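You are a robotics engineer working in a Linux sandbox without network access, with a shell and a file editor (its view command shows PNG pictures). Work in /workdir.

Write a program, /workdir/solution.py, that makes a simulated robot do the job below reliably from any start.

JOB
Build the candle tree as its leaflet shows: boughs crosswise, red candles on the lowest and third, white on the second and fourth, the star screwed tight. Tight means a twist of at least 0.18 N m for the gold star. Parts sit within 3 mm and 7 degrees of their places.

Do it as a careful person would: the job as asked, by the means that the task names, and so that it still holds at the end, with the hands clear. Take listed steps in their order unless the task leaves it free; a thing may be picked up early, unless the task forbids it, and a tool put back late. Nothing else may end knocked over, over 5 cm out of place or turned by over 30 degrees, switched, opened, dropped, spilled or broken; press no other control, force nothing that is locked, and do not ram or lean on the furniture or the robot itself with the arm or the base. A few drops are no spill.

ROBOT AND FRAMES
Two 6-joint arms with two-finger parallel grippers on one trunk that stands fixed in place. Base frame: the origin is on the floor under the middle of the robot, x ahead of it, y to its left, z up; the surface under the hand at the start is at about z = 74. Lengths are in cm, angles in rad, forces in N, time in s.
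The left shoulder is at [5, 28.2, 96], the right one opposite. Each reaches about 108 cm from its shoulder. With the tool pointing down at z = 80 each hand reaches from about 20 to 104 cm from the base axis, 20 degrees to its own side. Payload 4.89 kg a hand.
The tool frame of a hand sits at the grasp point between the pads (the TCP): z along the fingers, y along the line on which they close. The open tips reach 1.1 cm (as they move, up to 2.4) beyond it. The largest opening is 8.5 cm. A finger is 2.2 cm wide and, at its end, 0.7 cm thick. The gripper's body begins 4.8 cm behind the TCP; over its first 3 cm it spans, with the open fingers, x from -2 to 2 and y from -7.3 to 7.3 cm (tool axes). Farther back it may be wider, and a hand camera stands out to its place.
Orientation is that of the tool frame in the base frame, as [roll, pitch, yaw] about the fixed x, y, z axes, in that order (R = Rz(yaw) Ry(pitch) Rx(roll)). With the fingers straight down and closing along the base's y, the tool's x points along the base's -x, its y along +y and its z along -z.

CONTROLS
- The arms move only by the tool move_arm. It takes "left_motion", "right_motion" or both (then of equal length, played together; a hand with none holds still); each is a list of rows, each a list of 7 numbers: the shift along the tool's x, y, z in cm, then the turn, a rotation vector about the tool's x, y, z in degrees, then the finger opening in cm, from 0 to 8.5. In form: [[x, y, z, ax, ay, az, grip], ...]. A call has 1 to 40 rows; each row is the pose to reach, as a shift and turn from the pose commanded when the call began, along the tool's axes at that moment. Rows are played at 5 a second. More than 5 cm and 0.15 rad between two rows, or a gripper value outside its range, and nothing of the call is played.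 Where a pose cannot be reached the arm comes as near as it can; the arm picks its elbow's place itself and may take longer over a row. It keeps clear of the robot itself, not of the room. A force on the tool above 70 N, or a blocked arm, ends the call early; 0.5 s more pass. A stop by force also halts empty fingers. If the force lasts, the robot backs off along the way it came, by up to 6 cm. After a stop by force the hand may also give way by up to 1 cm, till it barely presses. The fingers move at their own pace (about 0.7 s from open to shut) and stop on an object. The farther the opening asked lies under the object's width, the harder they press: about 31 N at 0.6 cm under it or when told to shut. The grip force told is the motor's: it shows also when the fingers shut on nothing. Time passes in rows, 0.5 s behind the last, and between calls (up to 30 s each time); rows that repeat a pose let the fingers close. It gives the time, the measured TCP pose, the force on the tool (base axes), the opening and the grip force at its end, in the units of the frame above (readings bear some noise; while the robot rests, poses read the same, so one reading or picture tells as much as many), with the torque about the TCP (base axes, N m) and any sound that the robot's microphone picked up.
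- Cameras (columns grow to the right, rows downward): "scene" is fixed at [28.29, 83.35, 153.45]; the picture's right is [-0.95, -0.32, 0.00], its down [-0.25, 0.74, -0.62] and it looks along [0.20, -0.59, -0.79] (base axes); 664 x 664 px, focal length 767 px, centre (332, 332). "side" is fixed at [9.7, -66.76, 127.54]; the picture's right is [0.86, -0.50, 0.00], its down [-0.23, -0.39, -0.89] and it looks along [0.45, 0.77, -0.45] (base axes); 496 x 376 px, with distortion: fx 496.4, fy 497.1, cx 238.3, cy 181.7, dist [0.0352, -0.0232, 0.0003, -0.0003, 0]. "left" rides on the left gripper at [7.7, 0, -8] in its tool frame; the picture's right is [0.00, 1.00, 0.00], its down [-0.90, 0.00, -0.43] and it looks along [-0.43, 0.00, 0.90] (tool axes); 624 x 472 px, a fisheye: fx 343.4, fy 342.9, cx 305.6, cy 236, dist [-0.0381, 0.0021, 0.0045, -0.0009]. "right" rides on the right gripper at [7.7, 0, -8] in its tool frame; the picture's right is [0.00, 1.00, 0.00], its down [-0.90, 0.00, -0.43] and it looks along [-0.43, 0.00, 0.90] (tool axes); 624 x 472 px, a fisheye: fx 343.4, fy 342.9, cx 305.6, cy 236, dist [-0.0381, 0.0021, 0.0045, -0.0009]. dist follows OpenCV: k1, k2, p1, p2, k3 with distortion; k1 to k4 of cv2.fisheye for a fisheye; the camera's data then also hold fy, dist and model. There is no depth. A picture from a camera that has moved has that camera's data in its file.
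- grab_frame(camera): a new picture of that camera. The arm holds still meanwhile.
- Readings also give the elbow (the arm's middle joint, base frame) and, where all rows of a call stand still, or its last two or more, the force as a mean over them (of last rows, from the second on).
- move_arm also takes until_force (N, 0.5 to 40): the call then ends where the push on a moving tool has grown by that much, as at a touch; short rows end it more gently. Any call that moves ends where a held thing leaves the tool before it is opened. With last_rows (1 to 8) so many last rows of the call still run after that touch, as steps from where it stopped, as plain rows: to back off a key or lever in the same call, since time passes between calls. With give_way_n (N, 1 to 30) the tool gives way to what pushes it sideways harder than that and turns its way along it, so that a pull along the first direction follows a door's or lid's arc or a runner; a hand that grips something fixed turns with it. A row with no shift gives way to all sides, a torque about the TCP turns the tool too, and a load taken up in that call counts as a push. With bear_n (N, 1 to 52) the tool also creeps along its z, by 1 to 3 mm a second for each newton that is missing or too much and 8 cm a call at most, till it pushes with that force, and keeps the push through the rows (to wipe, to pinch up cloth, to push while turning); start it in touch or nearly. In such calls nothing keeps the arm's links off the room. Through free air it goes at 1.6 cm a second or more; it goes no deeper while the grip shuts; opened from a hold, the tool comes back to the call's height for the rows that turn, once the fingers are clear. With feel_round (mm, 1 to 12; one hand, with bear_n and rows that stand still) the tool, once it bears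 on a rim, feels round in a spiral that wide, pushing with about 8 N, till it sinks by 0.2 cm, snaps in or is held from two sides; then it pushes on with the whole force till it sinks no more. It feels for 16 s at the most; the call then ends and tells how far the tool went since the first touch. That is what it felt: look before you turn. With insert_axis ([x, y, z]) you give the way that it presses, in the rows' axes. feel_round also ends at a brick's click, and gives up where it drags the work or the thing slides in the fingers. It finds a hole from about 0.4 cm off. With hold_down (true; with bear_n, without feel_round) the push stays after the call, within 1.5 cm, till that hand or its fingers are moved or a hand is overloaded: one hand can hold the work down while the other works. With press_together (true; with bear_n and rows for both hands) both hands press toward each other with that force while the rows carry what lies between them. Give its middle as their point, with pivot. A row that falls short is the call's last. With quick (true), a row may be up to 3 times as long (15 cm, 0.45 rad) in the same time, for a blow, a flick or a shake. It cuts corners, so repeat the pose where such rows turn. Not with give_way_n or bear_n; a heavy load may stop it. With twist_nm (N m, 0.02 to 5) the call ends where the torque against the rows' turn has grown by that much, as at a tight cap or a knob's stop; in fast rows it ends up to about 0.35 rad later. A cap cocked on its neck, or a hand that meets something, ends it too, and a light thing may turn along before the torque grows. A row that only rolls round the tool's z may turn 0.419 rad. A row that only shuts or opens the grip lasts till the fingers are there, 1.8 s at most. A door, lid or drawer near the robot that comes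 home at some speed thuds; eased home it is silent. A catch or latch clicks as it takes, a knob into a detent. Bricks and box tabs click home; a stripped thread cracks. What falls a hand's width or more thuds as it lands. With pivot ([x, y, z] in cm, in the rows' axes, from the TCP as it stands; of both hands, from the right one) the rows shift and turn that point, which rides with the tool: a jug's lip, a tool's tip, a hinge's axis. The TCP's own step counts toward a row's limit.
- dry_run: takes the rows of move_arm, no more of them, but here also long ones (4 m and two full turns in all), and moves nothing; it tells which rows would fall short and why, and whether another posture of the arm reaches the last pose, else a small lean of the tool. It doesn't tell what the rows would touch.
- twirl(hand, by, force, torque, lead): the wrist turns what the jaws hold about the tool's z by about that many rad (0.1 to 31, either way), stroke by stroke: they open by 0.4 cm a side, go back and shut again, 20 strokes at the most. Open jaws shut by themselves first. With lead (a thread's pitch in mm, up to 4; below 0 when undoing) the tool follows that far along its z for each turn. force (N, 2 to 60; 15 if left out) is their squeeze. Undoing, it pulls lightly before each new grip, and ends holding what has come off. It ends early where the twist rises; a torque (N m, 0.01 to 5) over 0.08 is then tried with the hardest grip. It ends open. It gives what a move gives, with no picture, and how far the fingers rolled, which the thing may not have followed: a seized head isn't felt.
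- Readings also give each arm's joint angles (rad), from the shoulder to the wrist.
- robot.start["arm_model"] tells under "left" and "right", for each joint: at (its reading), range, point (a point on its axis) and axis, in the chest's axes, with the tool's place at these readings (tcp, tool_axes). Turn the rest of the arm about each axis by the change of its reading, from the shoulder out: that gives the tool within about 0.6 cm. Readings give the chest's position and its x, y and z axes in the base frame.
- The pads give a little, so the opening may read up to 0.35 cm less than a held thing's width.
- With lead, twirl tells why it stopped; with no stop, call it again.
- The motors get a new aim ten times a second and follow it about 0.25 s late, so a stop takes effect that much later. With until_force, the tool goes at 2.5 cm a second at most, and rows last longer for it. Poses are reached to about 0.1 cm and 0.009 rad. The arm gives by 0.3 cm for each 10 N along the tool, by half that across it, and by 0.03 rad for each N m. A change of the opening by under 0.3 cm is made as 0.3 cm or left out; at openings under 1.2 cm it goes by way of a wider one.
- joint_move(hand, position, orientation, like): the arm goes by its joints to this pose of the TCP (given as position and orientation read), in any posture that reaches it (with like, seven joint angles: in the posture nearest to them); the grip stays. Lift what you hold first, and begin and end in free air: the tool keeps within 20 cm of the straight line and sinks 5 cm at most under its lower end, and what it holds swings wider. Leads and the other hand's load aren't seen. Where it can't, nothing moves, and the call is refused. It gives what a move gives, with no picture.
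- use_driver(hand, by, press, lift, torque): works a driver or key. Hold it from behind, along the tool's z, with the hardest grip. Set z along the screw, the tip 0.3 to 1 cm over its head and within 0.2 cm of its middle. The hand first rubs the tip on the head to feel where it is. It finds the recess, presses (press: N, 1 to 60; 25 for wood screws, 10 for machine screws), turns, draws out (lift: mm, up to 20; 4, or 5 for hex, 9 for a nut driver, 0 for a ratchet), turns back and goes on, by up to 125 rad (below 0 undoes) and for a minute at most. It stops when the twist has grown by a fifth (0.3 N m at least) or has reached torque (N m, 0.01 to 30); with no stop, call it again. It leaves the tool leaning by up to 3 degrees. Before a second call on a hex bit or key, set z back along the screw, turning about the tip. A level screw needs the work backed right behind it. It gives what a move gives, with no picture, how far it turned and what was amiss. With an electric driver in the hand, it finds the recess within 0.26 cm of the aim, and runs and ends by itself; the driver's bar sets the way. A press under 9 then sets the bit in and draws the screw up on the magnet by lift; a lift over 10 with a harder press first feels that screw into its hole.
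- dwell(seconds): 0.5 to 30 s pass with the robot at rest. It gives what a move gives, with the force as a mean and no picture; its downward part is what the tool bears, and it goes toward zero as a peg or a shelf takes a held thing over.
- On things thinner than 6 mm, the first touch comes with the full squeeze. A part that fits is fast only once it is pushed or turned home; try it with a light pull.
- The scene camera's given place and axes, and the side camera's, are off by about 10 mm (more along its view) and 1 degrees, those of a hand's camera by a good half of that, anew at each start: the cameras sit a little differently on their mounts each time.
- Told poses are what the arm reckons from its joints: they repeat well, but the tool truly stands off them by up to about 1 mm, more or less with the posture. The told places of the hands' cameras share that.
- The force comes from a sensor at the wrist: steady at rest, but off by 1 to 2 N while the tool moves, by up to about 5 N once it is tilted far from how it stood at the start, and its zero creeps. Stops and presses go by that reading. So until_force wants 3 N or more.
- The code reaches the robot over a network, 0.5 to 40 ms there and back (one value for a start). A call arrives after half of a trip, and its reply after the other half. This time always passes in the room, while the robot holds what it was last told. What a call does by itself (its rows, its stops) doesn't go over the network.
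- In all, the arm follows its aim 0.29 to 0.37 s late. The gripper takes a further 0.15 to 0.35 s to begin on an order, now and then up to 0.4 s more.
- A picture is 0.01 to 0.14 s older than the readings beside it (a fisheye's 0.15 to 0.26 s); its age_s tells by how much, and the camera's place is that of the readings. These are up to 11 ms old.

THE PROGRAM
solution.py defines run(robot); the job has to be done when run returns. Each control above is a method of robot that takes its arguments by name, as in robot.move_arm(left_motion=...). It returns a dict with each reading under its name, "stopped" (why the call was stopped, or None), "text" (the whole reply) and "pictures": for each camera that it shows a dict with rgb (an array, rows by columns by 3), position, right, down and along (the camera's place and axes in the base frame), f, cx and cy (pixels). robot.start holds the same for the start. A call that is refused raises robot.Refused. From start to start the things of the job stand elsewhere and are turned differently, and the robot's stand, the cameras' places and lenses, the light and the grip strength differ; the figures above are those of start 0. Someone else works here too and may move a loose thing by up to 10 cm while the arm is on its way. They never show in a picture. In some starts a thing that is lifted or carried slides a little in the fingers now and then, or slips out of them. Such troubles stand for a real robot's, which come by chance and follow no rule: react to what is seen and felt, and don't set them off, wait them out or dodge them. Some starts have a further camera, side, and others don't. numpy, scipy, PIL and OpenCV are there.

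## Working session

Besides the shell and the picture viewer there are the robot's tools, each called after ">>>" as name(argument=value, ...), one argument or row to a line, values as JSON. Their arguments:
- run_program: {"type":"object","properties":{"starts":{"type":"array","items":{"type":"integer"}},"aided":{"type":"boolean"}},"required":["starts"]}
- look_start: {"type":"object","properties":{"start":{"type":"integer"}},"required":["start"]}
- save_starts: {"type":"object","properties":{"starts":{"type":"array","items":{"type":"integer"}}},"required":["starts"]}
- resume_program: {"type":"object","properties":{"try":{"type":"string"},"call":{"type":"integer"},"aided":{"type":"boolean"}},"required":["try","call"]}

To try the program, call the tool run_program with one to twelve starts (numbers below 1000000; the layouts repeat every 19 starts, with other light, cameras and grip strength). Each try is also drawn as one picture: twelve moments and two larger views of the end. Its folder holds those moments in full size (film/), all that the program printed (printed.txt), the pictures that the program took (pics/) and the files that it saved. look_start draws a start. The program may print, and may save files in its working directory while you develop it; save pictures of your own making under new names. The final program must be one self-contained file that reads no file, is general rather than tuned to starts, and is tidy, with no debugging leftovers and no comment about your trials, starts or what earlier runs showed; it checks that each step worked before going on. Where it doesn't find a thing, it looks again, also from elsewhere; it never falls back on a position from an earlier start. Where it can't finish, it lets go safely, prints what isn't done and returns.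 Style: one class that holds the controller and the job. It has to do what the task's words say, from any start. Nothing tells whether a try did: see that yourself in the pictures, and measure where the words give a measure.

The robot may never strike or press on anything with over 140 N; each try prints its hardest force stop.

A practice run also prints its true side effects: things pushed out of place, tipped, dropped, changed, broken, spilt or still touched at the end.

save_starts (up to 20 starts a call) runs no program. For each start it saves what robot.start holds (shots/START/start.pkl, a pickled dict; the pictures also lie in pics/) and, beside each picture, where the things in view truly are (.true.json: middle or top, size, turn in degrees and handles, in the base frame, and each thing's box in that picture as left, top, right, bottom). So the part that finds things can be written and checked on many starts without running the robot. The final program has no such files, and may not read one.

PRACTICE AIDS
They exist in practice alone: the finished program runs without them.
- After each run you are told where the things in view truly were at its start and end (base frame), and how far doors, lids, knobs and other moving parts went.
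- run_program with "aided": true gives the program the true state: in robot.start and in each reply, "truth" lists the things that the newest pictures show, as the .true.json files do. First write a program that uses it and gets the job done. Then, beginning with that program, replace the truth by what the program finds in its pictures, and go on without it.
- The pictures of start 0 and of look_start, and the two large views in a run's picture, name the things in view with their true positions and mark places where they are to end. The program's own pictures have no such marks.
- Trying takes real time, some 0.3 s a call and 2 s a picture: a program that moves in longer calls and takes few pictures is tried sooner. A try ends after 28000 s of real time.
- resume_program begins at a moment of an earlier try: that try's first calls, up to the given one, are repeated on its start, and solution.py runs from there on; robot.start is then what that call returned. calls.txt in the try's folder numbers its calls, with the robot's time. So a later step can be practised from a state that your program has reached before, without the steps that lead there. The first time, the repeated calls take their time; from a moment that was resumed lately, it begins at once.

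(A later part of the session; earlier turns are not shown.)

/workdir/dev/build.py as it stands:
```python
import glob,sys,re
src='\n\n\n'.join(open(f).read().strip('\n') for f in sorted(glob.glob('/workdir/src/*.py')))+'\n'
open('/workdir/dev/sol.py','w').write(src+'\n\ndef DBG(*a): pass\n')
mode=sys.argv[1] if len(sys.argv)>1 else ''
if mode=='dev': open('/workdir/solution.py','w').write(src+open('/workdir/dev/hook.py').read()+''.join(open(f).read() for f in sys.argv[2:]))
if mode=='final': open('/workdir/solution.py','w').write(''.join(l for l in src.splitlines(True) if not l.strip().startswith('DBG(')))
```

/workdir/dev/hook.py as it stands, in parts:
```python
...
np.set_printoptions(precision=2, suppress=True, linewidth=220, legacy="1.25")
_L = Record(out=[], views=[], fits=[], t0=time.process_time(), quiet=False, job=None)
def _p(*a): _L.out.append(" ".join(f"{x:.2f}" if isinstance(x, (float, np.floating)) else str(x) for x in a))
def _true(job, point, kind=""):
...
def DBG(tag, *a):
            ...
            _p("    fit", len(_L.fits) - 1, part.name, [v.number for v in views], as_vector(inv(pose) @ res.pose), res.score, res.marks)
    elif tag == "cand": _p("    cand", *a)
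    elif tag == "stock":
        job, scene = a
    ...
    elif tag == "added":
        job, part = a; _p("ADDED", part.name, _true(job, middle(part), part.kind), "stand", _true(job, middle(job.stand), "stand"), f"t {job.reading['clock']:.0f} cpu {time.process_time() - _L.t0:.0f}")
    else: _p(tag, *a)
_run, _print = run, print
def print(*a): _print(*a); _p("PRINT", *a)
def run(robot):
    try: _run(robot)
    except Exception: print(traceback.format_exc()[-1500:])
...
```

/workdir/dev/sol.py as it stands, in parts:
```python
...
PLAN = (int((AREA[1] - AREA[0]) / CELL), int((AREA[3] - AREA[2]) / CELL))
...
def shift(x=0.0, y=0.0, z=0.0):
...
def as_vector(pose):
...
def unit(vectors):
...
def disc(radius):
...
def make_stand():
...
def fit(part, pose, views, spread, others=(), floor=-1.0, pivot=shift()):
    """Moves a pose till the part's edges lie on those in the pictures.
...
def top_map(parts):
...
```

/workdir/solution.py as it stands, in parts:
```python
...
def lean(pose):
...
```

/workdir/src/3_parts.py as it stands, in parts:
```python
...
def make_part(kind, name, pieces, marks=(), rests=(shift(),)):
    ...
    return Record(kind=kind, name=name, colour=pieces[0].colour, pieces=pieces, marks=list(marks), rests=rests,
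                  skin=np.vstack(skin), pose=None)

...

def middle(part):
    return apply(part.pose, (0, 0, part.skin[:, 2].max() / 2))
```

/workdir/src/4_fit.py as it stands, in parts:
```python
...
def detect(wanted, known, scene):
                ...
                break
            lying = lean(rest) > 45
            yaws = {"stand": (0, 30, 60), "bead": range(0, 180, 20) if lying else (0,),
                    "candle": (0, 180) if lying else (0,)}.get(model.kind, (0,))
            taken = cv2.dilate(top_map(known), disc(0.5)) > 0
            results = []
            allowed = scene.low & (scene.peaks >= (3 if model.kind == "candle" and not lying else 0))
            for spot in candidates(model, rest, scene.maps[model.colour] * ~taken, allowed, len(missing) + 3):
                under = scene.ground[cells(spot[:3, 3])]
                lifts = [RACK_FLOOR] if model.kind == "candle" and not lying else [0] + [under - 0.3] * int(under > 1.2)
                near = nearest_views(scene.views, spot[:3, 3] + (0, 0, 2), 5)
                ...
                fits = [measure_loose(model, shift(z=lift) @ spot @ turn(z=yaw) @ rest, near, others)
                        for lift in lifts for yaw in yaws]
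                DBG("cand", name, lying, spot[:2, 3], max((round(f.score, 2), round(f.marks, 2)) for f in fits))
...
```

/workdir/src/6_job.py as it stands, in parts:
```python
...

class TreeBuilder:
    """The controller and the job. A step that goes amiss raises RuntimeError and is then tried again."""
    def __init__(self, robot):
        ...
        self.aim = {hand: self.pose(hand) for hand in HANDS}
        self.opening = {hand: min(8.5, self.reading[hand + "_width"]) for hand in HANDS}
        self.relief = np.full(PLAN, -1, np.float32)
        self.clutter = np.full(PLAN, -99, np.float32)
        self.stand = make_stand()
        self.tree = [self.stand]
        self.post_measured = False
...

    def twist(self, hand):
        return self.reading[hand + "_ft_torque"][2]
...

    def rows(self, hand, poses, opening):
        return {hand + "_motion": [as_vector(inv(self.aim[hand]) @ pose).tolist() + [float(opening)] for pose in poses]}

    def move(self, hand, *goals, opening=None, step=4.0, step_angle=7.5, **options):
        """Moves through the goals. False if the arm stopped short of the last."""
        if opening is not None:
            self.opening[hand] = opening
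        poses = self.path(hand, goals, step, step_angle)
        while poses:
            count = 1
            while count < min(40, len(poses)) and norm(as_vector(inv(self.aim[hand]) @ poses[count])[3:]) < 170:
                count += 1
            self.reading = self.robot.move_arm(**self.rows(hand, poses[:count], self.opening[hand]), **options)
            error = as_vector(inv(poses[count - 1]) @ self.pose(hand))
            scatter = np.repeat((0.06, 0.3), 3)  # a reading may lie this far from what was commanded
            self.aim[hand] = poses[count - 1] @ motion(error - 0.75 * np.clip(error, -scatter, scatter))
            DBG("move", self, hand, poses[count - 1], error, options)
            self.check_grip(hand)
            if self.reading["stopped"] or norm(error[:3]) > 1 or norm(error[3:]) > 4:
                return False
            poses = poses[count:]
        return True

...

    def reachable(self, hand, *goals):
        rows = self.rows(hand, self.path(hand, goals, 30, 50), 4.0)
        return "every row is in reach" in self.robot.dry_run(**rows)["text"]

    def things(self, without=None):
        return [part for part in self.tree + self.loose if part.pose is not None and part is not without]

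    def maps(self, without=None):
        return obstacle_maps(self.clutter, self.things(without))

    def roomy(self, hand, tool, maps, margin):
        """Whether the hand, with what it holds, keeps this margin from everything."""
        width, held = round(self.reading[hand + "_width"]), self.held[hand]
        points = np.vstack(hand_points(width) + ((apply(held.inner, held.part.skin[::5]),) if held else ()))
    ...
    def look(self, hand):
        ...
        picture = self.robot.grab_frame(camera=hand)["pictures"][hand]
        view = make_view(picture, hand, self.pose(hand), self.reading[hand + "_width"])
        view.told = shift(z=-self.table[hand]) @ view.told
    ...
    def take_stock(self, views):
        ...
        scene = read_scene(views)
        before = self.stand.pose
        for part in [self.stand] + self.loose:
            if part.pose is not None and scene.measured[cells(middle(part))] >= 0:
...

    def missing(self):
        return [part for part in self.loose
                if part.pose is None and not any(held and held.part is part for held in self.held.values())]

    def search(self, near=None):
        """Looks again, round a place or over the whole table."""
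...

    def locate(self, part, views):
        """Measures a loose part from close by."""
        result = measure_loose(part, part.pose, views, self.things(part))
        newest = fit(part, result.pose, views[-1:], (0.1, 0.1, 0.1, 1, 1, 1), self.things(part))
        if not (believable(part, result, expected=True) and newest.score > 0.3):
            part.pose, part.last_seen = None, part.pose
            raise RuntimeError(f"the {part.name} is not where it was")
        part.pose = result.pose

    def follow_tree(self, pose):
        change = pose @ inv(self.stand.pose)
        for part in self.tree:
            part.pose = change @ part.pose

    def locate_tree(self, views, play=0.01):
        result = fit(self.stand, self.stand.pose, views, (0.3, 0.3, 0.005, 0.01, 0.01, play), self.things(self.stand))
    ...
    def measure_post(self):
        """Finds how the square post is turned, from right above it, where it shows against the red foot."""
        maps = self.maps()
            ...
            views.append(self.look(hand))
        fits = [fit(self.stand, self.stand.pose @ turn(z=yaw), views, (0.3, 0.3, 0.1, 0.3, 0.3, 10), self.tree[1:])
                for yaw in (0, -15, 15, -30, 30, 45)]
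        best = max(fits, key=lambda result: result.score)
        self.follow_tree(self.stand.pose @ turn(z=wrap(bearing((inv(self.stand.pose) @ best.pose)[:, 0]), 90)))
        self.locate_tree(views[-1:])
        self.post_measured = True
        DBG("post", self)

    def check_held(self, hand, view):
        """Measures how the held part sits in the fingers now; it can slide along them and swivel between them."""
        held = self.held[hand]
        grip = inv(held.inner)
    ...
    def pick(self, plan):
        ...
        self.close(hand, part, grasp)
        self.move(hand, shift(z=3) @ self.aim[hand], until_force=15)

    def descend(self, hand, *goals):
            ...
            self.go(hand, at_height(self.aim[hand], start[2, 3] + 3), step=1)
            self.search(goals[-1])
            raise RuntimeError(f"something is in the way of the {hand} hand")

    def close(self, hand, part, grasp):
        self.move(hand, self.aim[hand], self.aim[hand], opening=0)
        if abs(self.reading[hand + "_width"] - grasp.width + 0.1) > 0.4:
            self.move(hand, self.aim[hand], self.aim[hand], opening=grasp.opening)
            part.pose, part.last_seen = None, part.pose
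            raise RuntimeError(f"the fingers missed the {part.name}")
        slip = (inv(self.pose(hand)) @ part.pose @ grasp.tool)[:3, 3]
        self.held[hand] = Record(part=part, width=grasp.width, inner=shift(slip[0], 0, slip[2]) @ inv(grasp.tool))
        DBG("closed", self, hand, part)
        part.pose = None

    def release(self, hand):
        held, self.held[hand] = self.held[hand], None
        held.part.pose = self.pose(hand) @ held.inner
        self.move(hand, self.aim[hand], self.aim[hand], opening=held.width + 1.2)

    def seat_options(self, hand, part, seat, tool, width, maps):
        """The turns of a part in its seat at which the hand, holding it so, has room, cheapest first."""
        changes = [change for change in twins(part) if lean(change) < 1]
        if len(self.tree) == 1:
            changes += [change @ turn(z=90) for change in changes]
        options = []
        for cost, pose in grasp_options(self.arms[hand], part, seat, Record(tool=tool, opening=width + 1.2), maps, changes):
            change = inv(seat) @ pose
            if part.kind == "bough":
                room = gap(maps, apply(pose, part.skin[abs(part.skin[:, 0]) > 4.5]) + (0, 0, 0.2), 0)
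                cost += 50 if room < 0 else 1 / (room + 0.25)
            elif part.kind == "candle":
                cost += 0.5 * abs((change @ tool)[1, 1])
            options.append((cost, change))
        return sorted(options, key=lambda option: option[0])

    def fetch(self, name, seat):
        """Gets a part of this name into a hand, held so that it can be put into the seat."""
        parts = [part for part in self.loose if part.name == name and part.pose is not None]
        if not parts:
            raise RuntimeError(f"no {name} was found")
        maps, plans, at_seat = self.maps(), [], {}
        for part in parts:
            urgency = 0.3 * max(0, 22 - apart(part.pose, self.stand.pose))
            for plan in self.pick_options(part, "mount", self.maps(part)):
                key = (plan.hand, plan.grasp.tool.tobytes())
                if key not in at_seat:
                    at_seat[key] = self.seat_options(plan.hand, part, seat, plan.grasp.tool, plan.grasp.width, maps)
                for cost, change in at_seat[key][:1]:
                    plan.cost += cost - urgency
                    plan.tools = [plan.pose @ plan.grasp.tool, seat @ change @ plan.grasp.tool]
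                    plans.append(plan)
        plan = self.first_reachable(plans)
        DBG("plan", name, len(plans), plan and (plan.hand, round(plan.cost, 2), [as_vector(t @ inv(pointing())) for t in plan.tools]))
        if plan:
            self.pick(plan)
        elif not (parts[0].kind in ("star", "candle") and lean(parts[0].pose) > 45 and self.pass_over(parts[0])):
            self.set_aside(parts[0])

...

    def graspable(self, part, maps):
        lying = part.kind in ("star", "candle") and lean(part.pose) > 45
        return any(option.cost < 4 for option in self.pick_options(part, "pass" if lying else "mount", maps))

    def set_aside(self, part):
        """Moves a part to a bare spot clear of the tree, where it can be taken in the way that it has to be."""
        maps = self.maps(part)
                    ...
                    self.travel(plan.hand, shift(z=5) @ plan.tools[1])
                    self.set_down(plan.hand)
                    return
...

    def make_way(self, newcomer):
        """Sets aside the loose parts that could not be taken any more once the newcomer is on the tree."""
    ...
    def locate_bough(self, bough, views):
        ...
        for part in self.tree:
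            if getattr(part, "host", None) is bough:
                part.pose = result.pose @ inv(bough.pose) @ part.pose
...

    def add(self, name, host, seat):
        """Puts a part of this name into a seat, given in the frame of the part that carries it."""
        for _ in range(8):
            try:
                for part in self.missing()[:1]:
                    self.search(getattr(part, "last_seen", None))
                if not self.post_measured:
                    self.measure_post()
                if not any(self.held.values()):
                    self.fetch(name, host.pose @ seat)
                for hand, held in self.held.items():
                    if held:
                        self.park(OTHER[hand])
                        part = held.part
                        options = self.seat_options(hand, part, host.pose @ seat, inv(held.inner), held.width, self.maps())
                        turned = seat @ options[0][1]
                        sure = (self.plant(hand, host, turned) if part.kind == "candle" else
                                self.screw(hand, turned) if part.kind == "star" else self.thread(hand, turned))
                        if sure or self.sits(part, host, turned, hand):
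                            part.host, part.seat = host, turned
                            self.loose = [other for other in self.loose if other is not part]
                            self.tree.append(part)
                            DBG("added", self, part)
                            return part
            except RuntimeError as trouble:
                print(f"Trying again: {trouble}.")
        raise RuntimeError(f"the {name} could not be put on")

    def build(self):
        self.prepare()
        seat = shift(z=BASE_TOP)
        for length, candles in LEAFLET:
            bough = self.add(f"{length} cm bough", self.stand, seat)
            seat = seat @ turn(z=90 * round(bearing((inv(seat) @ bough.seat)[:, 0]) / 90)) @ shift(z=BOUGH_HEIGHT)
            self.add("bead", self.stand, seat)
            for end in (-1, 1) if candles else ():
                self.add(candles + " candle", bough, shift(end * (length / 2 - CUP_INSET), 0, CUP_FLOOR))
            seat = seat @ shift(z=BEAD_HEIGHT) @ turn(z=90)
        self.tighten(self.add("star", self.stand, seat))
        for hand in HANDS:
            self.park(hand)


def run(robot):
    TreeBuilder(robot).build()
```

View /workdir/dev/o.png

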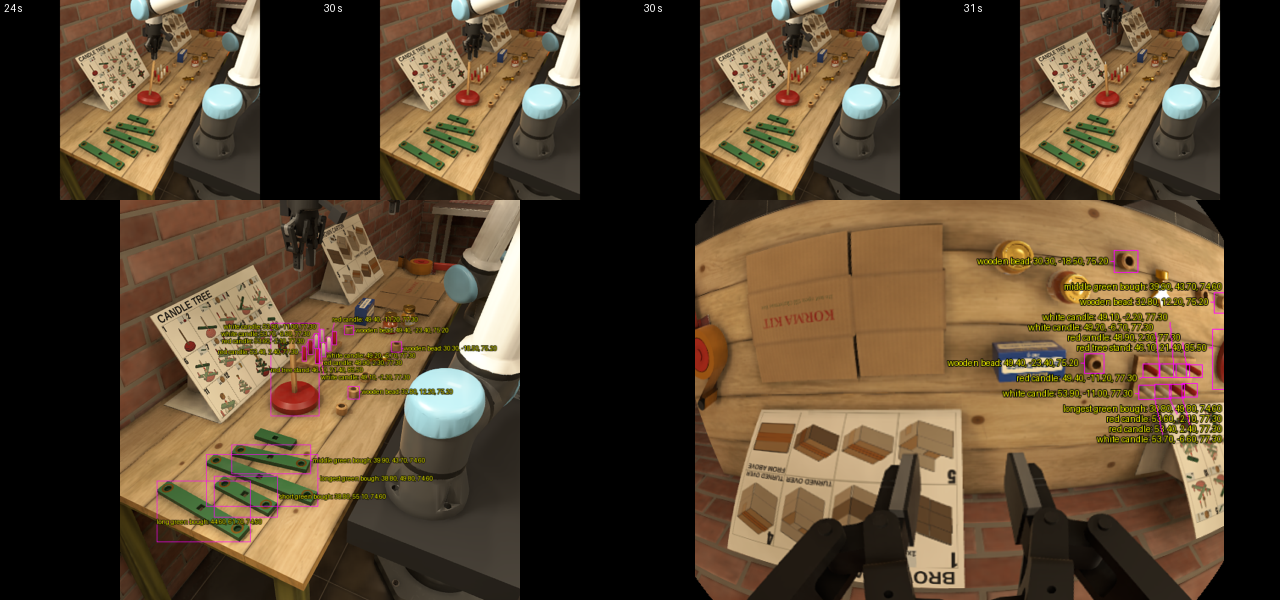

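```bash
cd /workdir && cp -r src src_v1 && python - <<'EOF'
import re
p='src/6_job.py'; s=open(p).read()
def sub(a,b,cnt=1):
    global s
    assert s.count(a)>=1, a
    s=s.replace(a,b,cnt)
def method(name,new):
    global s
    m=re.search(r'    def %s\(.*?(?=\n    def |\n    # ----|\n\ndef run)'%name,s,re.S); assert m,name
    s=s[:m.start()]+new.strip('\n')+'\n'+s[m.end():]

sub('''        self.stand = make_stand()
''','''        self.doubt = np.zeros(PLAN, int)
        self.stand = make_stand()
''')
method('rows','''
    def rows(self, hand, poses, opening):
        rows, spin = [], np.zeros(3)
        for pose in poses:
            row = as_vector(inv(self.aim[hand]) @ pose)
            spin = min((row[3:] + whole * unit(row[3:]) for whole in (0, -360)), key=lambda way: norm(way - spin))
            rows.append(np.r_[row[:3], spin, opening].tolist())
        return {hand + "_motion": rows}
''')
method('check_grip','''
    def set_fingers(self, hand, opening):
        self.move(hand, self.aim[hand], self.aim[hand], opening=opening)

    def check_grip(self, hand):
        held = self.held[hand]
        if held and (self.width(hand) < held.width / 2 or "left the tool" in str(self.reading["stopped"])):
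            self.held[hand] = None
            held.part.last_seen = self.pose(hand) @ held.inner
            raise RuntimeError(f"the {held.part.name} slipped out of the fingers")
''')
sub('''    def twist(self, hand):''','''    def width(self, hand):
        return self.reading[hand + "_width"]

    def twist(self, hand):''')
s=s.replace('min(8.5, self.reading[hand + "_width"])','min(8.5, self.width(hand))').replace('round(self.reading[hand + "_width"])','round(self.width(hand))').replace('self.pose(hand), self.reading[hand + "_width"])','self.pose(hand), self.width(hand))').replace('abs(self.reading[hand + "_width"] -','abs(self.width(hand) -')
sub('''        before = self.stand.pose
''','''        scene.low &= self.doubt < 2
        before = self.stand.pose
''')
method('locate','''
    def locate(self, part, views):
        """Measures a loose part from close by. A spot that disappoints twice is left out of later searches."""
        result = measure_loose(part, part.pose, views, self.things(part))
        newest = fit(part, result.pose, views[-1:], (0.1, 0.1, 0.1, 1, 1, 1), self.things(part))
        DBG("locate", part.name, round(result.score, 2), round(result.marks, 2), round(newest.score, 2))
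        if not (believable(part, result, expected=True) and newest.score > 0.3):
            self.doubt += cv2.dilate(top_map([part]), disc(1)) > 0
            part.pose, part.last_seen = None, part.pose
            raise RuntimeError(f"the {part.name} is not where it was")
        part.pose = result.pose
''')
method('close','''
    def close(self, hand, part, grasp):
        self.set_fingers(hand, 0)
        if abs(self.width(hand) - grasp.width + 0.1) > 0.4:
            self.set_fingers(hand, grasp.opening)
            part.pose, part.last_seen = None, part.pose
            raise RuntimeError(f"the fingers missed the {part.name}")
        slip = (inv(self.pose(hand)) @ part.pose @ grasp.tool)[:3, 3]
        self.held[hand] = Record(part=part, width=grasp.width, inner=shift(slip[0], 0, slip[2]) @ inv(grasp.tool))
        DBG("closed", self, hand, part)
        part.pose = None
''')
sub('self.move(hand, self.aim[hand], self.aim[hand], opening=held.width + 1.2)','self.set_fingers(hand, held.width + 1.2)')
open(p,'w').write(s)
EOF
grep -n "def " src/6_job.py | wc -l
```

```text
55
```

```bash
cd /workdir && cat > dev/ed.py <<'EOF'
import re
class F:
    def __init__(self,p): self.p='/workdir/src/'+p; self.s=open(self.p).read()
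    def sub(self,a,b,cnt=1):
        assert self.s.count(a)>=1, a
        self.s=self.s.replace(a,b,cnt)
    def method(self,name,new):
        m=re.search(r'    def %s\(.*?(?=\n    def |\n    # ----|\n\ndef run)'%name,self.s,re.S); assert m,name
        self.s=self.s[:m.start()]+(new.strip('\n')+'\n' if new else '')+self.s[m.end()+(0 if new else 1):]
    def func(self,name,new):
        m=re.search(r'^def %s\(.*?(?=\n\n(?:def |@|# ---)|\Z)'%name,self.s,re.S|re.M); assert m,name
        self.s=self.s[:m.start()]+new.strip('\n')+'\n'+self.s[m.end():]
    def save(self): open(self.p,'w').write(self.s)
EOF
python - <<'EOF'
import sys; sys.path.insert(0,'/workdir/dev')
from ed import F
f=F('3_parts.py')
f.sub("skin=np.vstack(skin), pose=None)","skin=np.vstack(skin), pose=None, last_seen=None, host=None, seat=None)")
f.sub('''def middle(part):''','''def joined(parts):
    """A copy of the first part that carries the pieces of all."""
    pieces = [piece(item.colour, apply(inv(parts[0].pose) @ part.pose, item.points))
              for part in parts for item in part.pieces]
    return Record(**{**vars(parts[0]), "pieces": pieces, "rests": (turn(z=bearing(parts[0].pose[:, 0])),)})


def lying(part):
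    """Whether a part that has to be held from its top lies on its side."""
    return part.kind in ("star", "candle") and lean(part.pose) > 45


def middle(part):''')
f.save()
f=F('4_fit.py')
f.s=f.s.replace('''            lying = lean(rest) > 45
            yaws = {"stand": (0, 30, 60), "bead": range(0, 180, 20) if lying else (0,),
                    "candle": (0, 180) if lying else (0,)}.get(model.kind, (0,))''','''            upright = lean(rest) < 45
            racked = upright and model.kind == "candle"
            yaws = ({"stand": (0, 30, 60)} if upright else {"bead": range(0, 180, 20), "candle": (0, 180)})''')
f.sub('(3 if model.kind == "candle" and not lying else 0)','3 * racked')
f.sub('if model.kind == "candle" and not lying else [0]','if racked else [0]')
f.sub('for yaw in yaws]','for yaw in yaws.get(model.kind, (0,))]')
f.sub('''yaws = ({"stand": (0, 30, 60)} if upright else {"bead": range(0, 180, 20), "candle": (0, 180)})''','''yaws = {"stand": (0, 30, 60)} if upright else {"bead": range(0, 180, 20), "candle": (0, 180)}''')
f.save()

f=F('6_job.py')
f.sub('''class TreeBuilder:''','''NUDGES = np.vstack([np.zeros(3), circle(0.1, 0, count=6), circle(0.2, 0, count=8)])  # to feel for a hole
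TIGHT = 0.22  # N m; the job asks for at least 0.18


class TreeBuilder:''')
f.sub("[3:]) < 170:","[3:]) < 170:")
f.method('rows','''
    def rows(self, hand, poses):
        rows, spin = [], np.zeros(3)
        for pose in poses:
            row = as_vector(inv(self.aim[hand]) @ pose)
            spin = min((row[3:] + whole * unit(row[3:]) for whole in (0, -360)), key=lambda way: norm(way - spin))
            rows.append(np.r_[row[:3], spin, self.opening[hand]].tolist())
        return rows
''')
f.method('move','''
    def move(self, hand, *goals, opening=None, step=4.0, step_angle=7.5, **options):
        """Moves through the goals. False if the arm stopped short of the last."""
        if opening is not None:
            self.opening[hand] = opening
        poses = self.path(hand, goals, step, step_angle)
        while poses:
            rows = list(itertools.takewhile(lambda row: norm(row[3:6]) < 200, self.rows(hand, poses[:40])))
            last, poses = poses[len(rows) - 1], poses[len(rows):]
            self.reading = self.robot.move_arm(**{hand + "_motion": rows}, **options)
            error = as_vector(inv(last) @ self.pose(hand))
            scatter = np.repeat((0.06, 0.3), 3)  # a reading may lie this far from what was commanded
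            self.aim[hand] = last @ motion(error - 0.75 * np.clip(error, -scatter, scatter))
            DBG("move", self, hand, last, error, options)
            self.check_grip(hand)
            if self.reading["stopped"] or norm(error[:3]) > 1 or norm(error[3:]) > 4:
                return False
        return True
''')
f.method('reachable','''
    def reachable(self, hand, *goals):
        try:
            reply = self.robot.dry_run(**{hand + "_motion": self.rows(hand, self.path(hand, goals, 30, 45))})
        except self.robot.Refused:
            return False
        DBG("dry", reply["text"])
        return "every row is in reach" in reply["text"]
''')
f.sub('''        before = self.stand.pose
        for part in [self.stand] + self.loose:
            if part.pose is not None and scene.measured[cells(middle(part))] >= 0:
                result = measure_loose(part, part.pose, nearest_views(views, middle(part), 4), self.things(part))
                if not believable(part, result, expected=True):
                    part.pose, part.last_seen = None, part.pose
                elif part is not self.stand:
                    part.pose = result.pose
        if self.stand.pose is None:
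            detect([self.stand], [], scene)
            found, self.post_measured = self.stand.pose, False
            if before is not None:
                self.stand.pose = before
                if found is not None:
                    self.follow_tree(found @ turn(z=-90 * round(bearing((inv(before) @ found)[:, 0]) / 90)))
        detect(self.missing(), self.things(), scene)
''','''        if self.stand.pose is not None and not self.post_measured:
            whole = joined(self.tree)
            detect([whole], [], scene)
            self.follow_tree(shift(*(whole.pose - self.stand.pose)[:2, 3]) @ self.stand.pose)
        for part in self.loose:
            if part.pose is not None and scene.measured[cells(middle(part))] >= 0:
                result = measure_loose(part, part.pose, nearest_views(views, middle(part), 4), self.things(part))
                part.pose, part.last_seen = (result.pose, None) if believable(part, result, True) else (None, part.pose)
        detect(self.missing(), self.things(), scene)
''')
f.method('missing','''
    def missing(self):
        return [part for part in self.tree + self.loose
                if part.pose is None and not any(held and held.part is part for held in self.held.values())]
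''')
f.method('search','''
    def look_round(self, place):
        """An overview of the surroundings of a place, taken with a free hand."""
        x, y = np.clip(place[0, 3] - 4, 42, 66), np.clip(place[1, 3], -35, 60)
        hand = max((hand for hand in HANDS if not self.held[hand]), key=lambda hand: SIDE[hand] * (y - 5))
        spots = [(x, y), *(circle(10, 0, count=6)[:, :2] + (x, y))]
        return self.overview(hand, [(*spot, 0, np.clip(spot[0] - place[0, 3] + 12, -5, 25)) for spot in spots])

    def search(self, name):
        """Looks for lost parts where they were last seen, and for the part of this name all over the table."""
        for part in self.missing():
            if part.pose is None and part.last_seen is not None:
                views, part.last_seen = self.look_round(part.last_seen), None
                if not (part.host and self.confirm(part, views)):
                    self.take_stock(views)
        for offset in (4, -4):
            wanted = [part for part in self.loose if part.name == name]
            if self.stand.pose is None or 0 < len(wanted) == sum(part.name == name for part in self.missing()):
                self.take_stock([view for hand in HANDS if not self.held[hand] for view in self.sweep(hand, offset)])
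''')
f.method('locate_tree','''
    def locate_tree(self, views):
        spread = (0.3, 0.3, 0.005, 0.01, 0.01, 0.01)
        result = fit(self.stand, self.stand.pose, views, spread, self.things(self.stand))
        DBG("tree", self, result, fit(self.stand, result.pose, views, spread, self.things(self.stand), floor=17))
        if not believable(self.stand, result, expected=True):
            self.post_measured = False
            self.take_stock(self.look_round(self.stand.pose))
            raise RuntimeError("the stand is not where it was")
        self.follow_tree(shift(*result.pose[:2, 3]) @ turn(z=bearing(result.pose[:, 0])))
''')
f.sub('''        fits = [fit(self.stand, self.stand.pose @ turn(z=yaw), views, (0.3, 0.3, 0.1, 0.3, 0.3, 10), self.tree[1:])
                for yaw in (0, -15, 15, -30, 30, 45)]
        best = max(fits, key=lambda result: result.score)
        self.follow_tree(self.stand.pose @ turn(z=wrap(bearing((inv(self.stand.pose) @ best.pose)[:, 0]), 90)))
        self.locate_tree(views[-1:])
''','''        self.locate_tree(views[-1:])
        square = [part for part in self.tree if part.kind in ("stand", "bough")][-1]
        fits = [fit(square, square.pose @ turn(z=yaw), views, (0.3, 0.3, 0.1, 0.3, 0.3, 10), self.things(square))
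                for yaw in (0, -15, 15, -30, 30, 45)]
        best = max(fits, key=lambda result: result.score)
        self.follow_tree(self.stand.pose @ turn(z=wrap(bearing((inv(square.pose) @ best.pose)[:, 0]), 90)))
''')
f.sub('''"""Finds how the square post is turned, from right above it, where it shows against the red foot."""''','''"""Finds how the square post is turned, from right above: by its outline, or by the top bough on it."""''')
f.sub('''        self.move(hand, shift(z=3) @ self.aim[hand], until_force=15)
''','''        roof = cv2.dilate(top_map(self.tree[1:]), disc(0.5))
        points = apply(self.aim[hand] @ self.held[hand].inner, part.skin)
        outward, drawn = unit((self.aim[hand] - self.stand.pose)[:3, 3] * (1, 1, 0)), np.array([0, 0, 0.3])
        while (roof[cells(points + drawn)] > points[:, 2].max()).any():
            drawn += 0.5 * outward
        self.move(hand, *(shift(*drawn) @ shift(z=z) @ self.aim[hand] for z in (0, 3)), step=0.5, until_force=15)
''')
f.sub("self.search(goals[-1])","self.take_stock(self.look_round(goals[-1]))")
f.sub('''        self.set_fingers(hand, held.width + 1.2)
''','''        self.set_fingers(hand, held.width + room)

    def rise(self, hand, height=4):
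        self.go(hand, shift(z=height) @ self.aim[hand], step=1)
''')
f.sub("def release(self, hand):","def release(self, hand, room=1.2):")
f.method('seat_options','''
    def seat_options(self, hand, part, seat, tool, width, maps):
        """The turns of a part in its seat at which the hand, holding it so, has room, cheapest first."""
        changes = [change for change in twins(part) if lean(change) < 1]
        if len(self.tree) == 1:
            changes += [change @ turn(z=90) for change in changes]
        options, grasp = [], Record(tool=tool, opening=width + 1.2)
        for cost, pose in grasp_options(self.arms[hand], part, seat, grasp, maps, changes):
            change = inv(seat) @ pose
            if part.kind == "bough":
                room = gap(maps, apply(pose, part.skin[abs(part.skin[:, 0]) > 4.5]) + (0, 0, 0.2), 0)
                cost += 50 if room < 0 else 1 / (room + 0.25)
            elif part.kind == "candle":
                cost += 0.5 * abs((change @ tool)[1, 1])
            options.append((cost, change))
        return sorted(options, key=lambda option: option[0])

    def mount_plans(self, part, seat, maps):
        """The ways to take a loose part that also let the hand put it into the seat."""
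        plans, at_seat = [], {}
        for plan in self.pick_options(part, "mount", maps):
            key = (plan.hand, plan.grasp.tool.tobytes())
            if key not in at_seat:
                at_seat[key] = self.seat_options(plan.hand, part, seat, plan.grasp.tool, plan.grasp.width, maps)
            for cost, change in at_seat[key][:2]:
                tools = [pose @ plan.grasp.tool for pose in (plan.pose, seat @ change)]
                plans.append(Record(**{**vars(plan), "cost": plan.cost + cost}, goal=seat @ change, tools=tools))
        return plans
''')
f.method('fetch','''
    def fetch(self, name, seat):
        """Gets a part of this name into a hand, ready for the seat, or else moves a part to make that possible."""
        parts = [part for part in self.loose if part.name == name and part.pose is not None]
        if not parts:
            raise RuntimeError(f"no {name} was found")
        plans = [plan for part in parts for plan in self.mount_plans(part, seat, self.maps(part))]
        for plan in plans:
            plan.cost += 0.3 * min(22, apart(plan.pose, self.stand.pose))  # what lies near the tree goes first
        plan = self.first_reachable(plans)
        DBG("plan", name, len(plans), plan and (plan.hand, round(plan.cost - 6.6, 2), [as_vector(t @ inv(pointing())) for t in plan.tools]))
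        if plan:
            if not self.make_way(plan):
                self.pick(plan)
        elif not (lying(parts[0]) and self.pass_over(parts[0]) or self.set_aside(parts[0], seat)):
            neighbours = [other for other in self.loose if other is not parts[0] and other.pose is not None
                          and min(apart(other.pose, place) for place in (parts[0].pose, seat)) < 14]
            if not any(self.set_aside(other) for other in neighbours):
                raise RuntimeError(f"there is no room to handle the {name}")
''')
f.method('graspable','''
    def graspable(self, part, maps):
        """Whether a hand can take the part with ease."""
        return any(cost < 2 for grasp in grasps(part, "pass" if lying(part) else "mount") for hand in HANDS
                   for cost, _ in grasp_options(self.arms[hand], part, part.pose, grasp, maps, twins(part)))
''')
f.method('set_aside','''
    def resting_places(self, part, pose, maps):
        """Copies of a part on bare spots clear of the tree, the near and roomy ones first."""
        bare = (self.relief >= 0) & (self.relief < 0.75) & (maps[..., 0] < 0)
        room = CELL * ndimage.distance_transform_edt(cv2.medianBlur(bare.astype(np.uint8), 5))
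        centre = middle(placed(part, pose))
        centred = shift(*-centre[:2], -apply(pose, part.skin)[:, 2].min()) @ pose
        spots = [spot for spot in grid(3.0).reshape(-1, 3) if room[cells(spot)] > 3.5]
        for spot in sorted(spots, key=lambda spot: norm(spot - centre) - 4 * min(room[cells(spot)], 8)):
            for yaw in (0, 45, -45, 90, -90):
                goal = placed(part, shift(*spot) @ turn(z=yaw) @ centred)
                points = apply(goal.pose, part.skin)[:, :2]
                if room[cells(points)].min() > 2.2 and norm(points - self.stand.pose[:2, 3], axis=1).min() > 19:
                    yield goal

    def set_aside(self, part, seat=None):
        """Moves a part to where it is easy to take, and to bring to the seat if one is given. False if it can't."""
        maps, plans = self.maps(part), []
        options = self.pick_options(part, "shift", maps)
        for goal in self.resting_places(part, part.pose, maps) if options else ():
            for option in options[:8]:
                tool = goal.pose @ inv(part.pose) @ option.pose @ option.grasp.tool
                if hazard(self.arms[option.hand], tool, option.grasp.opening, maps) < 1:
                    plans.append(Record(**vars(option), tools=[option.pose @ option.grasp.tool, tool]))
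            if plans and self.graspable(goal, maps) and (seat is None or lying(part) or self.mount_plans(goal, seat, maps)):
                plan = self.first_reachable(plans)
                if plan:
                    DBG("aside", part.name, middle(goal), round(plan.cost, 2))
                    self.pick(plan)
                    self.set_down(plan.hand, plan.tools[1])
                    return True
            plans = []
        return False
''')
f.method('set_down','''
    def set_down(self, hand, tool):
        """Takes what the hand holds to a place on the table, lowers it till it touches and lets go."""
        held = self.held[hand]
        self.travel(hand, shift(z=4) @ tool)
        drop = apply(self.aim[hand] @ held.inner, held.part.skin)[:, 2].min()
        if self.move(hand, shift(z=0.6 - drop) @ self.aim[hand], step=0.4, until_force=5):
            self.move(hand, shift(z=-0.8) @ self.aim[hand], step=0.1, until_force=3)
        self.release(hand)
        self.rise(hand)
''')
f.method('make_way','''
    def make_way(self, plan):
        """Sets aside a loose part that the tree would cover or hem in after this plan. False if there is none."""
        tree = self.tree + [placed(plan.part, plan.goal)]
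        later, roof = obstacle_maps(self.clutter, tree), cv2.dilate(top_map(tree[1:]), disc(0.75))
        near = [part for part in self.loose
                if part is not plan.part and part.pose is not None and apart(part.pose, self.stand.pose) < 28]
        return any(self.set_aside(part) for part in near
                   if roof[cells(apply(part.pose, part.skin))].max() > 0 or not self.graspable(part, later))
''')
f.method('thread','''
    def thread(self, hand):
        """Guides the held bough or bead down the post till it rests."""
        held, part = self.held[hand], self.held[hand].part
        floor, offset = part.seat[2, 3], np.zeros(2)

        def tool(height):
            return shift(*offset) @ at_height(self.stand.pose @ part.seat, height) @ inv(held.inner)

        aside = 5.0 * (part.kind == "bough")  # right above the post, a bough would hide the stand
        self.travel(hand, min((tool(STUD_TOP + 2.5) @ shift(y=side * aside) for side in (-1, 1)),
                              key=lambda pose: posture(self.arms[hand], pose).strain))
        view = self.look(hand)
        self.check_held(hand, view)
        self.locate_tree([view])
        self.go(hand, tool(STUD_TOP + 2.5), tool(STUD_TOP + 0.8), step=1.5)
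        free, snags = self.force(hand), 0
        stages = [height for height in (POST_TOP - 1.2, POST_TOP - 2.5, 14, 8) if height > floor + 1] + [floor + 0.6]
        while stages:
            went = self.move(hand, tool(stages[0]), until_force=10, step=0.25 if stages[0] > 18 or snags else 0.5)
            push, height = self.force(hand) - free, (self.pose(hand) @ held.inner)[2, 3]
            DBG("thread", went, round(height, 2), push, offset)
            if norm(push[:2]) > 1.2:
                offset += min(0.03 * norm(push[:2]), 0.1) * unit(push[:2])
            if went:
                stages.pop(0)
                continue
            snags += 1
            if snags == 7:
                break
            if part.kind == "bough" and height > POST_TOP - 1.2:
                self.stand.pose = self.stand.pose @ turn(z=(-1) ** snags * 3 * snags)
            self.go(hand, tool(height + 0.6), step=0.3)
        touched = not stages and not self.move(hand, tool(floor - 0.7), step=0.1, until_force=5)
        DBG("seated", touched, round((self.pose(hand) @ held.inner)[2, 3] - floor, 2), self.force(hand) - free)
        if not touched:
            self.post_measured = False
            self.go(hand, tool(STUD_TOP + 2.5), step=0.5)
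            raise RuntimeError(f"the {part.name} does not go down the post")
''')
f.method('plant','''
    def plant(self, hand):
        """Sets the held candle into its cup. Where it catches on the rim, the bough dips and shows that."""
        held, part = self.held[hand], self.held[hand].part

        def tool(rise):
            return shift(*(part.host.pose @ part.seat)[:3, 3]) @ shift(z=rise) @ upright @ inv(held.inner)

        upright = turn(z=bearing((part.host.pose @ part.seat)[:, 0]))
        self.travel(hand, self.lookout(hand, tool(0), 5))
        views = [self.look(hand)]
        self.locate_tree(views)
        self.locate_bough(part.host, views)
        self.go(hand, tool(5), tool(2.4), step=1.5)
        views.append(self.look(hand))
        self.check_held(hand, views[-1])
        self.locate_bough(part.host, views)
        above, below = tool(1.3), tool(0.15)
        for nudge in NUDGES[:7]:
            self.go(hand, shift(*nudge) @ above, step=0.5)
            self.move(hand, shift(*nudge) @ below, step=0.15, until_force=5)
            self.locate_bough(part.host, [self.look(hand)])
            error = inv(part.host.pose @ part.seat) @ self.pose(hand) @ held.inner
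            DBG("planted", self, hand, nudge, as_vector(error))
            if error[2, 3] < 0.55:
                return
            self.go(hand, shift(*nudge) @ above, step=0.3)
        raise RuntimeError(f"the {part.name} does not go into its cup")
''')
f.sub('getattr(part, "host", None) is bough','part.host is bough')
f.method('screw','''
    def crown(self, hand):
        """Sets the held star on the stud, on which it sinks till the thread begins."""
        held = self.held[hand]

        def tool(height):
            return at_height(self.stand.pose @ held.part.seat, height) @ inv(held.inner)

        self.travel(hand, self.lookout(hand, tool(STUD_TOP), 3))
        views = [self.look(hand)]
        self.locate_tree(views)
        self.go(hand, tool(STUD_TOP + 3))
        views.append(self.look(hand))
        self.check_held(hand, views[-1])
        self.locate_tree(views)
        for nudge in NUDGES:
            above = shift(*nudge) @ tool(STUD_TOP + 0.4)
            self.go(hand, above, step=0.5)
            touched = not self.move(hand, shift(*nudge) @ tool(POST_TOP - 0.1), step=0.1, until_force=4)
            DBG("star down", touched, nudge, (self.pose(hand) @ held.inner)[2, 3], self.force(hand))
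            if touched and (self.pose(hand) @ held.inner)[2, 3] < STUD_TOP - 0.7:
                return
            self.go(hand, above, step=0.5)
        raise RuntimeError("the star does not go onto the stud")
''')
f.method('tighten','''
    def tighten(self):
        """Turns the star clockwise, half a turn at a time, till the wrist feels that it is tight."""
        star = self.tree[-1]
        grasp, maps = grasps(star, "mount")[0], self.maps(star)

        def tool(yaw):
            return shift(*self.stand.pose[:2, 3], star.pose[2, 3]) @ turn(z=yaw) @ grasp.tool

        def grip():
            return tool(first - 80 + wrap(bearing(star.pose[:, 0]) - first + 80, 180))

        def cost(hand, yaw):
            worst = max(hazard(self.arms[hand], tool(yaw - angle), 7.5, maps) for angle in range(-15, 196, 15))
            return worst + apart(self.aim[hand], star.pose) / 20 + abs(bearing(-tool(yaw - 90)[:, 0])) / 500

        hand, first = min(itertools.product(HANDS, range(0, 360, 15)), key=lambda option: cost(*option))
        self.park(OTHER[hand])
        self.travel(hand, shift(z=5) @ grip(), opening=7.5)
        self.locate_tree([self.look(hand)])
        self.descend(hand, grip())
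        for stroke in range(20):
            self.go(hand, grip(), step_angle=20)
            end = tool(first - 180)
            self.close(hand, placed(star, self.aim[hand] @ inv(grasp.tool)), grasp)
            self.held[hand].part = star
            self.move(hand, end, step_angle=6, bear_n=4, twist_nm=TIGHT - 0.02)
            loaded = self.twist(hand)
            DBG("stroke", stroke, self.pose(hand)[:3, 3], bearing(self.pose(hand)[:, 0]), self.force(hand), loaded, self.reading["stopped"])
            self.release(hand, room=6.5)
            DBG("  twist", self.twist(hand) - loaded, self.force(hand))
            if self.twist(hand) - loaded >= TIGHT:
                self.rise(hand, 6)
                return True
        self.rise(hand, 6)
        raise RuntimeError("the star does not get tight")
''')
f.method('sits','''
    def sits(self, part, views):
        """Whether the pictures show a part in its seat."""
        views = nearest_views(views, (part.host.pose @ part.seat)[:3, 3], 7) or views
        if part.host is not self.stand:
            self.locate_bough(part.host, views)
        goal = part.host.pose @ part.seat
        floor = goal[2, 3] + (1.2 if part.kind == "candle" else -1)
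        result = fit(part, goal, views, (0.1, 0.1, 0.4, 3, 3, 3), self.things(part), floor=floor)
        error = inv(goal) @ result.pose
        DBG("sits", part.name, as_vector(error), round(result.score, 2), round(result.marks, 2))
        return result.score > 0.5 and norm(error[:3, 3]) < 0.35 and lean(error) < 6

    def confirm(self, part, views):
        """Counts a part as mounted if it sits in its seat, and as lost if not. The star is judged by touch."""
        if views and not self.sits(part, views):
            part.pose, part.last_seen = None, part.pose
            return False
        if views:
            part.pose = part.host.pose @ part.seat
        self.loose = [other for other in self.loose if other is not part]
        self.tree.append(part)
        DBG("added", self, part)
        return True
''')
f.method('add','''
    def add(self, name, host, seat):
        """Works toward getting a part of this name into a seat, given in the frame of the part that carries it.

        Gives the part once it is there."""
        count = len(self.tree)
        self.search(name)
        if len(self.tree) > count:
            return self.tree[-1]
        if self.stand.pose is None:
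            raise RuntimeError("no stand was found")
        if not self.post_measured:
            self.measure_post()
        if not any(self.held.values()):
            self.fetch(name, host.pose @ seat)
        for hand, held in self.held.items():
            if held:
                self.park(OTHER[hand])
                part = held.part
                options = self.seat_options(hand, part, host.pose @ seat, inv(held.inner), held.width, self.maps())
                if part.name != name or not options:
                    return self.put_away(hand)
                part.host, part.seat = host, seat @ options[0][1]
                {"candle": self.plant, "star": self.crown}.get(part.kind, self.thread)(hand)
                self.release(hand)
                self.rise(hand)
                if self.confirm(part, [] if part.kind == "star" else [self.look(hand)]):
                    return part
        return None

    def put_away(self, hand):
        """Lays what the hand holds on a bare spot."""
        held, maps = self.held[hand], self.maps()
        for goal in self.resting_places(held.part, self.aim[hand] @ held.inner, maps):
            if hazard(self.arms[hand], goal.pose @ inv(held.inner), held.width + 1.2, maps) < 1:
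                return self.set_down(hand, goal.pose @ inv(held.inner))
        raise RuntimeError(f"there is no place to lay the {held.part.name} down")

    def persist(self, step, *details):
        """Repeats a step till it gives a result, or till there have been too many setbacks."""
        setbacks = 0
        for _ in range(24):
            try:
                result = step(*details)
                if result:
                    return result
            except (RuntimeError, self.robot.Refused) as setback:
                setbacks += 1
                if setbacks == 7:
                    raise
                print(f"Trying again: {setback}.")
        raise RuntimeError("the work makes no headway")
''')
f.method('build','''
    def build(self):
        self.prepare()
        seat = shift(z=BASE_TOP)
        for length, candles in LEAFLET:
            bough = self.persist(self.add, f"{length} cm bough", self.stand, seat)
            seat = bough.seat @ shift(z=BOUGH_HEIGHT)
            self.persist(self.add, "bead", self.stand, seat)
            for end in (-1, 1) if candles else ():
                self.persist(self.add, candles + " candle", bough, shift(end * (length / 2 - CUP_INSET), 0, CUP_FLOOR))
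            seat = seat @ shift(z=BEAD_HEIGHT) @ turn(z=90)
        self.persist(self.add, "star", self.stand, seat)
        self.persist(self.tighten)
        views = self.look_round(self.stand.pose)
        self.locate_tree(views)
        for part in self.tree[1:]:
            if not self.sits(part, views):
                print(f"The {part.name} does not seem to sit in its place.")
        for hand in HANDS:
            self.park(hand)
''')
f.save()

s=open('/workdir/dev/hook.py').read()
s=s.replace('''    elif tag == "cand": _p("    cand", *a)
''','''    elif tag in ("cand", "bough"): _p("    " + tag, *a)
    elif tag == "dry":
        if "in reach" not in a[0]: _p("dry", a[0][:200])
    elif tag == "tree":
        job, r, top = a; t = _true(job, middle(placed(job.stand, r.pose)), "stand")
        _p("  tree", (r.pose - job.stand.pose)[:2, 3], r.score, "top", (top.pose - r.pose)[:2, 3], top.score, "true", t and t[0][:2])
''')
s=s.replace('''        job, part = a; _p("ADDED"''','''        job, part = a; pickle.dump({k: _plain(v) for k, v in vars(job).items() if k not in ("robot", "reading")}, open(f"snap{len(job.tree) - 1}_{_L.calls}.pkl", "wb")); _p("ADDED"''')
s=s.replace('''def DBG(''','''def _plain(v):
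    if isinstance(v, list): return [(p.name, p.pose, p.last_seen, p.host and p.host.name, p.seat) for p in v]
    return v.astype(np.float16) if isinstance(v, np.ndarray) else None if isinstance(v, Record) else v
class _Counted:
    def __init__(self, robot): self._robot = robot
    def __getattr__(self, name):
        thing = getattr(self._robot, name)
        if name in ("start", "Refused"): return thing
        def call(**k):
            _L.calls += 1
            return thing(**k)
        return call
def DBG(''')
s=s.replace("quiet=False,","calls=0,").replace("try: _run(robot)","try: _run(_Counted(robot))")
open('/workdir/dev/hook.py','w').write(s)
EOF
cat > dev/resume.py <<'EOF'
"""usage: resume.py snapfile [extra.py...]  -> solution.py that goes on from that snapshot"""
import sys,zlib,base64,os
blob=base64.b64encode(zlib.compress(open(sys.argv[1],'rb').read(),9)).decode()
open('/workdir/dev/_r.py','w').write('''
import zlib, base64
_S = pickle.loads(zlib.decompress(base64.b64decode("%s")))
def _prepare(self):
    pool = [self.stand] + self.loose
    for k, v in _S.items():
        if isinstance(v, list):
            parts = []
            for name, pose, seen, host, seat in v:
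                p = pool.pop([q.name for q in pool].index(name)); p.pose, p.last_seen, p.host, p.seat = pose, seen, host, seat; parts.append(p)
            setattr(self, k, parts)
        elif isinstance(v, np.ndarray): setattr(self, k, v.astype(getattr(self, k).dtype))
        elif v is not None: setattr(self, k, v)
    for p in self.tree + self.loose: p.host = p.host and [q for q in self.tree if q.name == p.host][0]
    _L.done = list(self.tree[1:]); _L.job = self
    if "_tamper" in globals(): _tamper(self)
    return True
TreeBuilder.prepare = _prepare
_add = TreeBuilder.add
TreeBuilder.add = lambda self, *a: _L.done.pop(0) if _L.done else _add(self, *a)
''' % blob)
os.system('cd /workdir && python dev/build.py dev dev/_r.py '+' '.join(sys.argv[2:]))
EOF
python dev/build.py dev && python -m pyflakes solution.py 2>&1 | head; python -c "import ast;ast.parse(open('solution.py').read())"
```

```text
python3.13: No module named pyflakes
```

>>> run_program(
  starts=[0],
  aided=true,
)

```text
start 0: the program ran to its end; ended at 1130 s after 858 calls; force stops 0; side effects: none; picture: runs/011_start0/film.png
truly, at the start (base frame, cm): red tree stand middle [50.3, 9.1, 85.5], turned 103.0 degrees; longest green bough middle [54.9, 44.5, 74.6], turned 3.0 degrees; red candle middle [64.8, -1.9, 77.3], turned 87.0 degrees; red candle middle [69.0, -6.6, 77.3], turned 87.0 degrees; wooden bead middle [56.3, 23.2, 75.2], turned 64.0 degrees; long green bough middle [50.7, 56.7, 74.6], turned -4.0 degrees; white candle middle [64.3, -10.9, 77.3], turned 87.0 degrees; white candle middle [68.5, -15.6, 77.3], turned 87.0 degrees; wooden bead middle [38.4, -16.8, 75.2], turned 76.0 degrees; middle green bough middle [62.6, 32.1, 74.6], turned -8.0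 degrees; red candle middle [64.0, -15.4, 77.3], turned 87.0 degrees; red candle middle [69.3, -2.1, 77.3], turned 87.0 degrees; wooden bead middle [79.0, -14.2, 75.2], turned -139.0 degrees; short green bough middle [64.3, 50.5, 74.6], turned 0.0 degrees; white candle middle [64.5, -6.4, 77.3], turned 87.0 degrees; white candle middle [68.8, -11.1, 77.3], turned 87.0 degrees
truly, at the end (base frame, cm): red tree stand middle [50.3, 9.2, 85.5], turned 104.0 degrees; longest green bough middle [50.3, 9.2, 77.8], turned -76.0 degrees; red candle middle [47.5, 20.2, 80.2], turned 57.0 degrees; red candle middle [48.6, 16.5, 87.6], turned 12.0 degrees; wooden bead middle [50.3, 9.3, 79.6], turned 91.0 degrees; long green bough middle [50.3, 9.2, 81.5], turned -167.0 degrees; white candle middle [45.1, 7.9, 91.3], turned 68.0 degrees; white candle middle [59.4, 11.3, 83.9], turned 98.0 degrees; wooden bead middle [50.4, 9.2, 87.0], turned 163.0 degrees; middle green bough middle [50.3, 9.2, 85.2], turned -76.0 degrees; red candle middle [53.1, -1.8, 80.2], turned 147.0 degrees; red candle middle [52.0, 2.0, 87.6], turned 55.0 degrees; wooden bead middle [50.4, 9.2, 90.7], turned 177.0 degrees; short green bough middle [50.3, 9.2, 88.9], turned 14.0 degrees; white candle middle [41.2, 7.1, 83.9], turned -32.0 degrees; white candle middle [55.6, 10.5, 91.3], turned 68.0 degrees
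Trying again: the bead does not go down the post.
Trying again: the bead does not go down the post.
Trying again: the bead does not go down the post.
Trying again: the bead does not go down the post.
Trying again: there is no room to handle the 10 cm bough.
Trying again: there is no room to handle the 10 cm bough.
Trying again: there is no room to handle the 10 cm bough.
Trying again: there is no room to handle the 10 cm bough.
Trying again: there is no room to handle the 10 cm bough.
Trying again: there is no room to handle the 10 cm bough.
Traceback (most recent call last):
  File "solution.py", line 1630, in run
    try: _run(_Counted(robot))
         ~~~~^^^^^^^^^^^^^^^^^
  File "solution.py", line 1565, in run
    TreeBuilder(robot).build()
    ~~~~~~~~~~~~~~~~~~~~~~~~^^
  File "solution.py", line 1547, in build
    bough = self.persist(self.add, f"{length} cm bough", self.stand, seat)
  File "solution.py", line 1533, in persist
    result = step(*details)
  File "solution.py", line 1504, in add
    self.fetch(name, host.pose @ seat)
    ~~~~~~~~~~^^^^^^^^^^^^^^^^^^^^^^^^
  File "solution.py", line 1227, in fetch
    raise RuntimeError(f"there is no room to handle the {name}")
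RuntimeError: there is no room to handle the 10 cm bough
```

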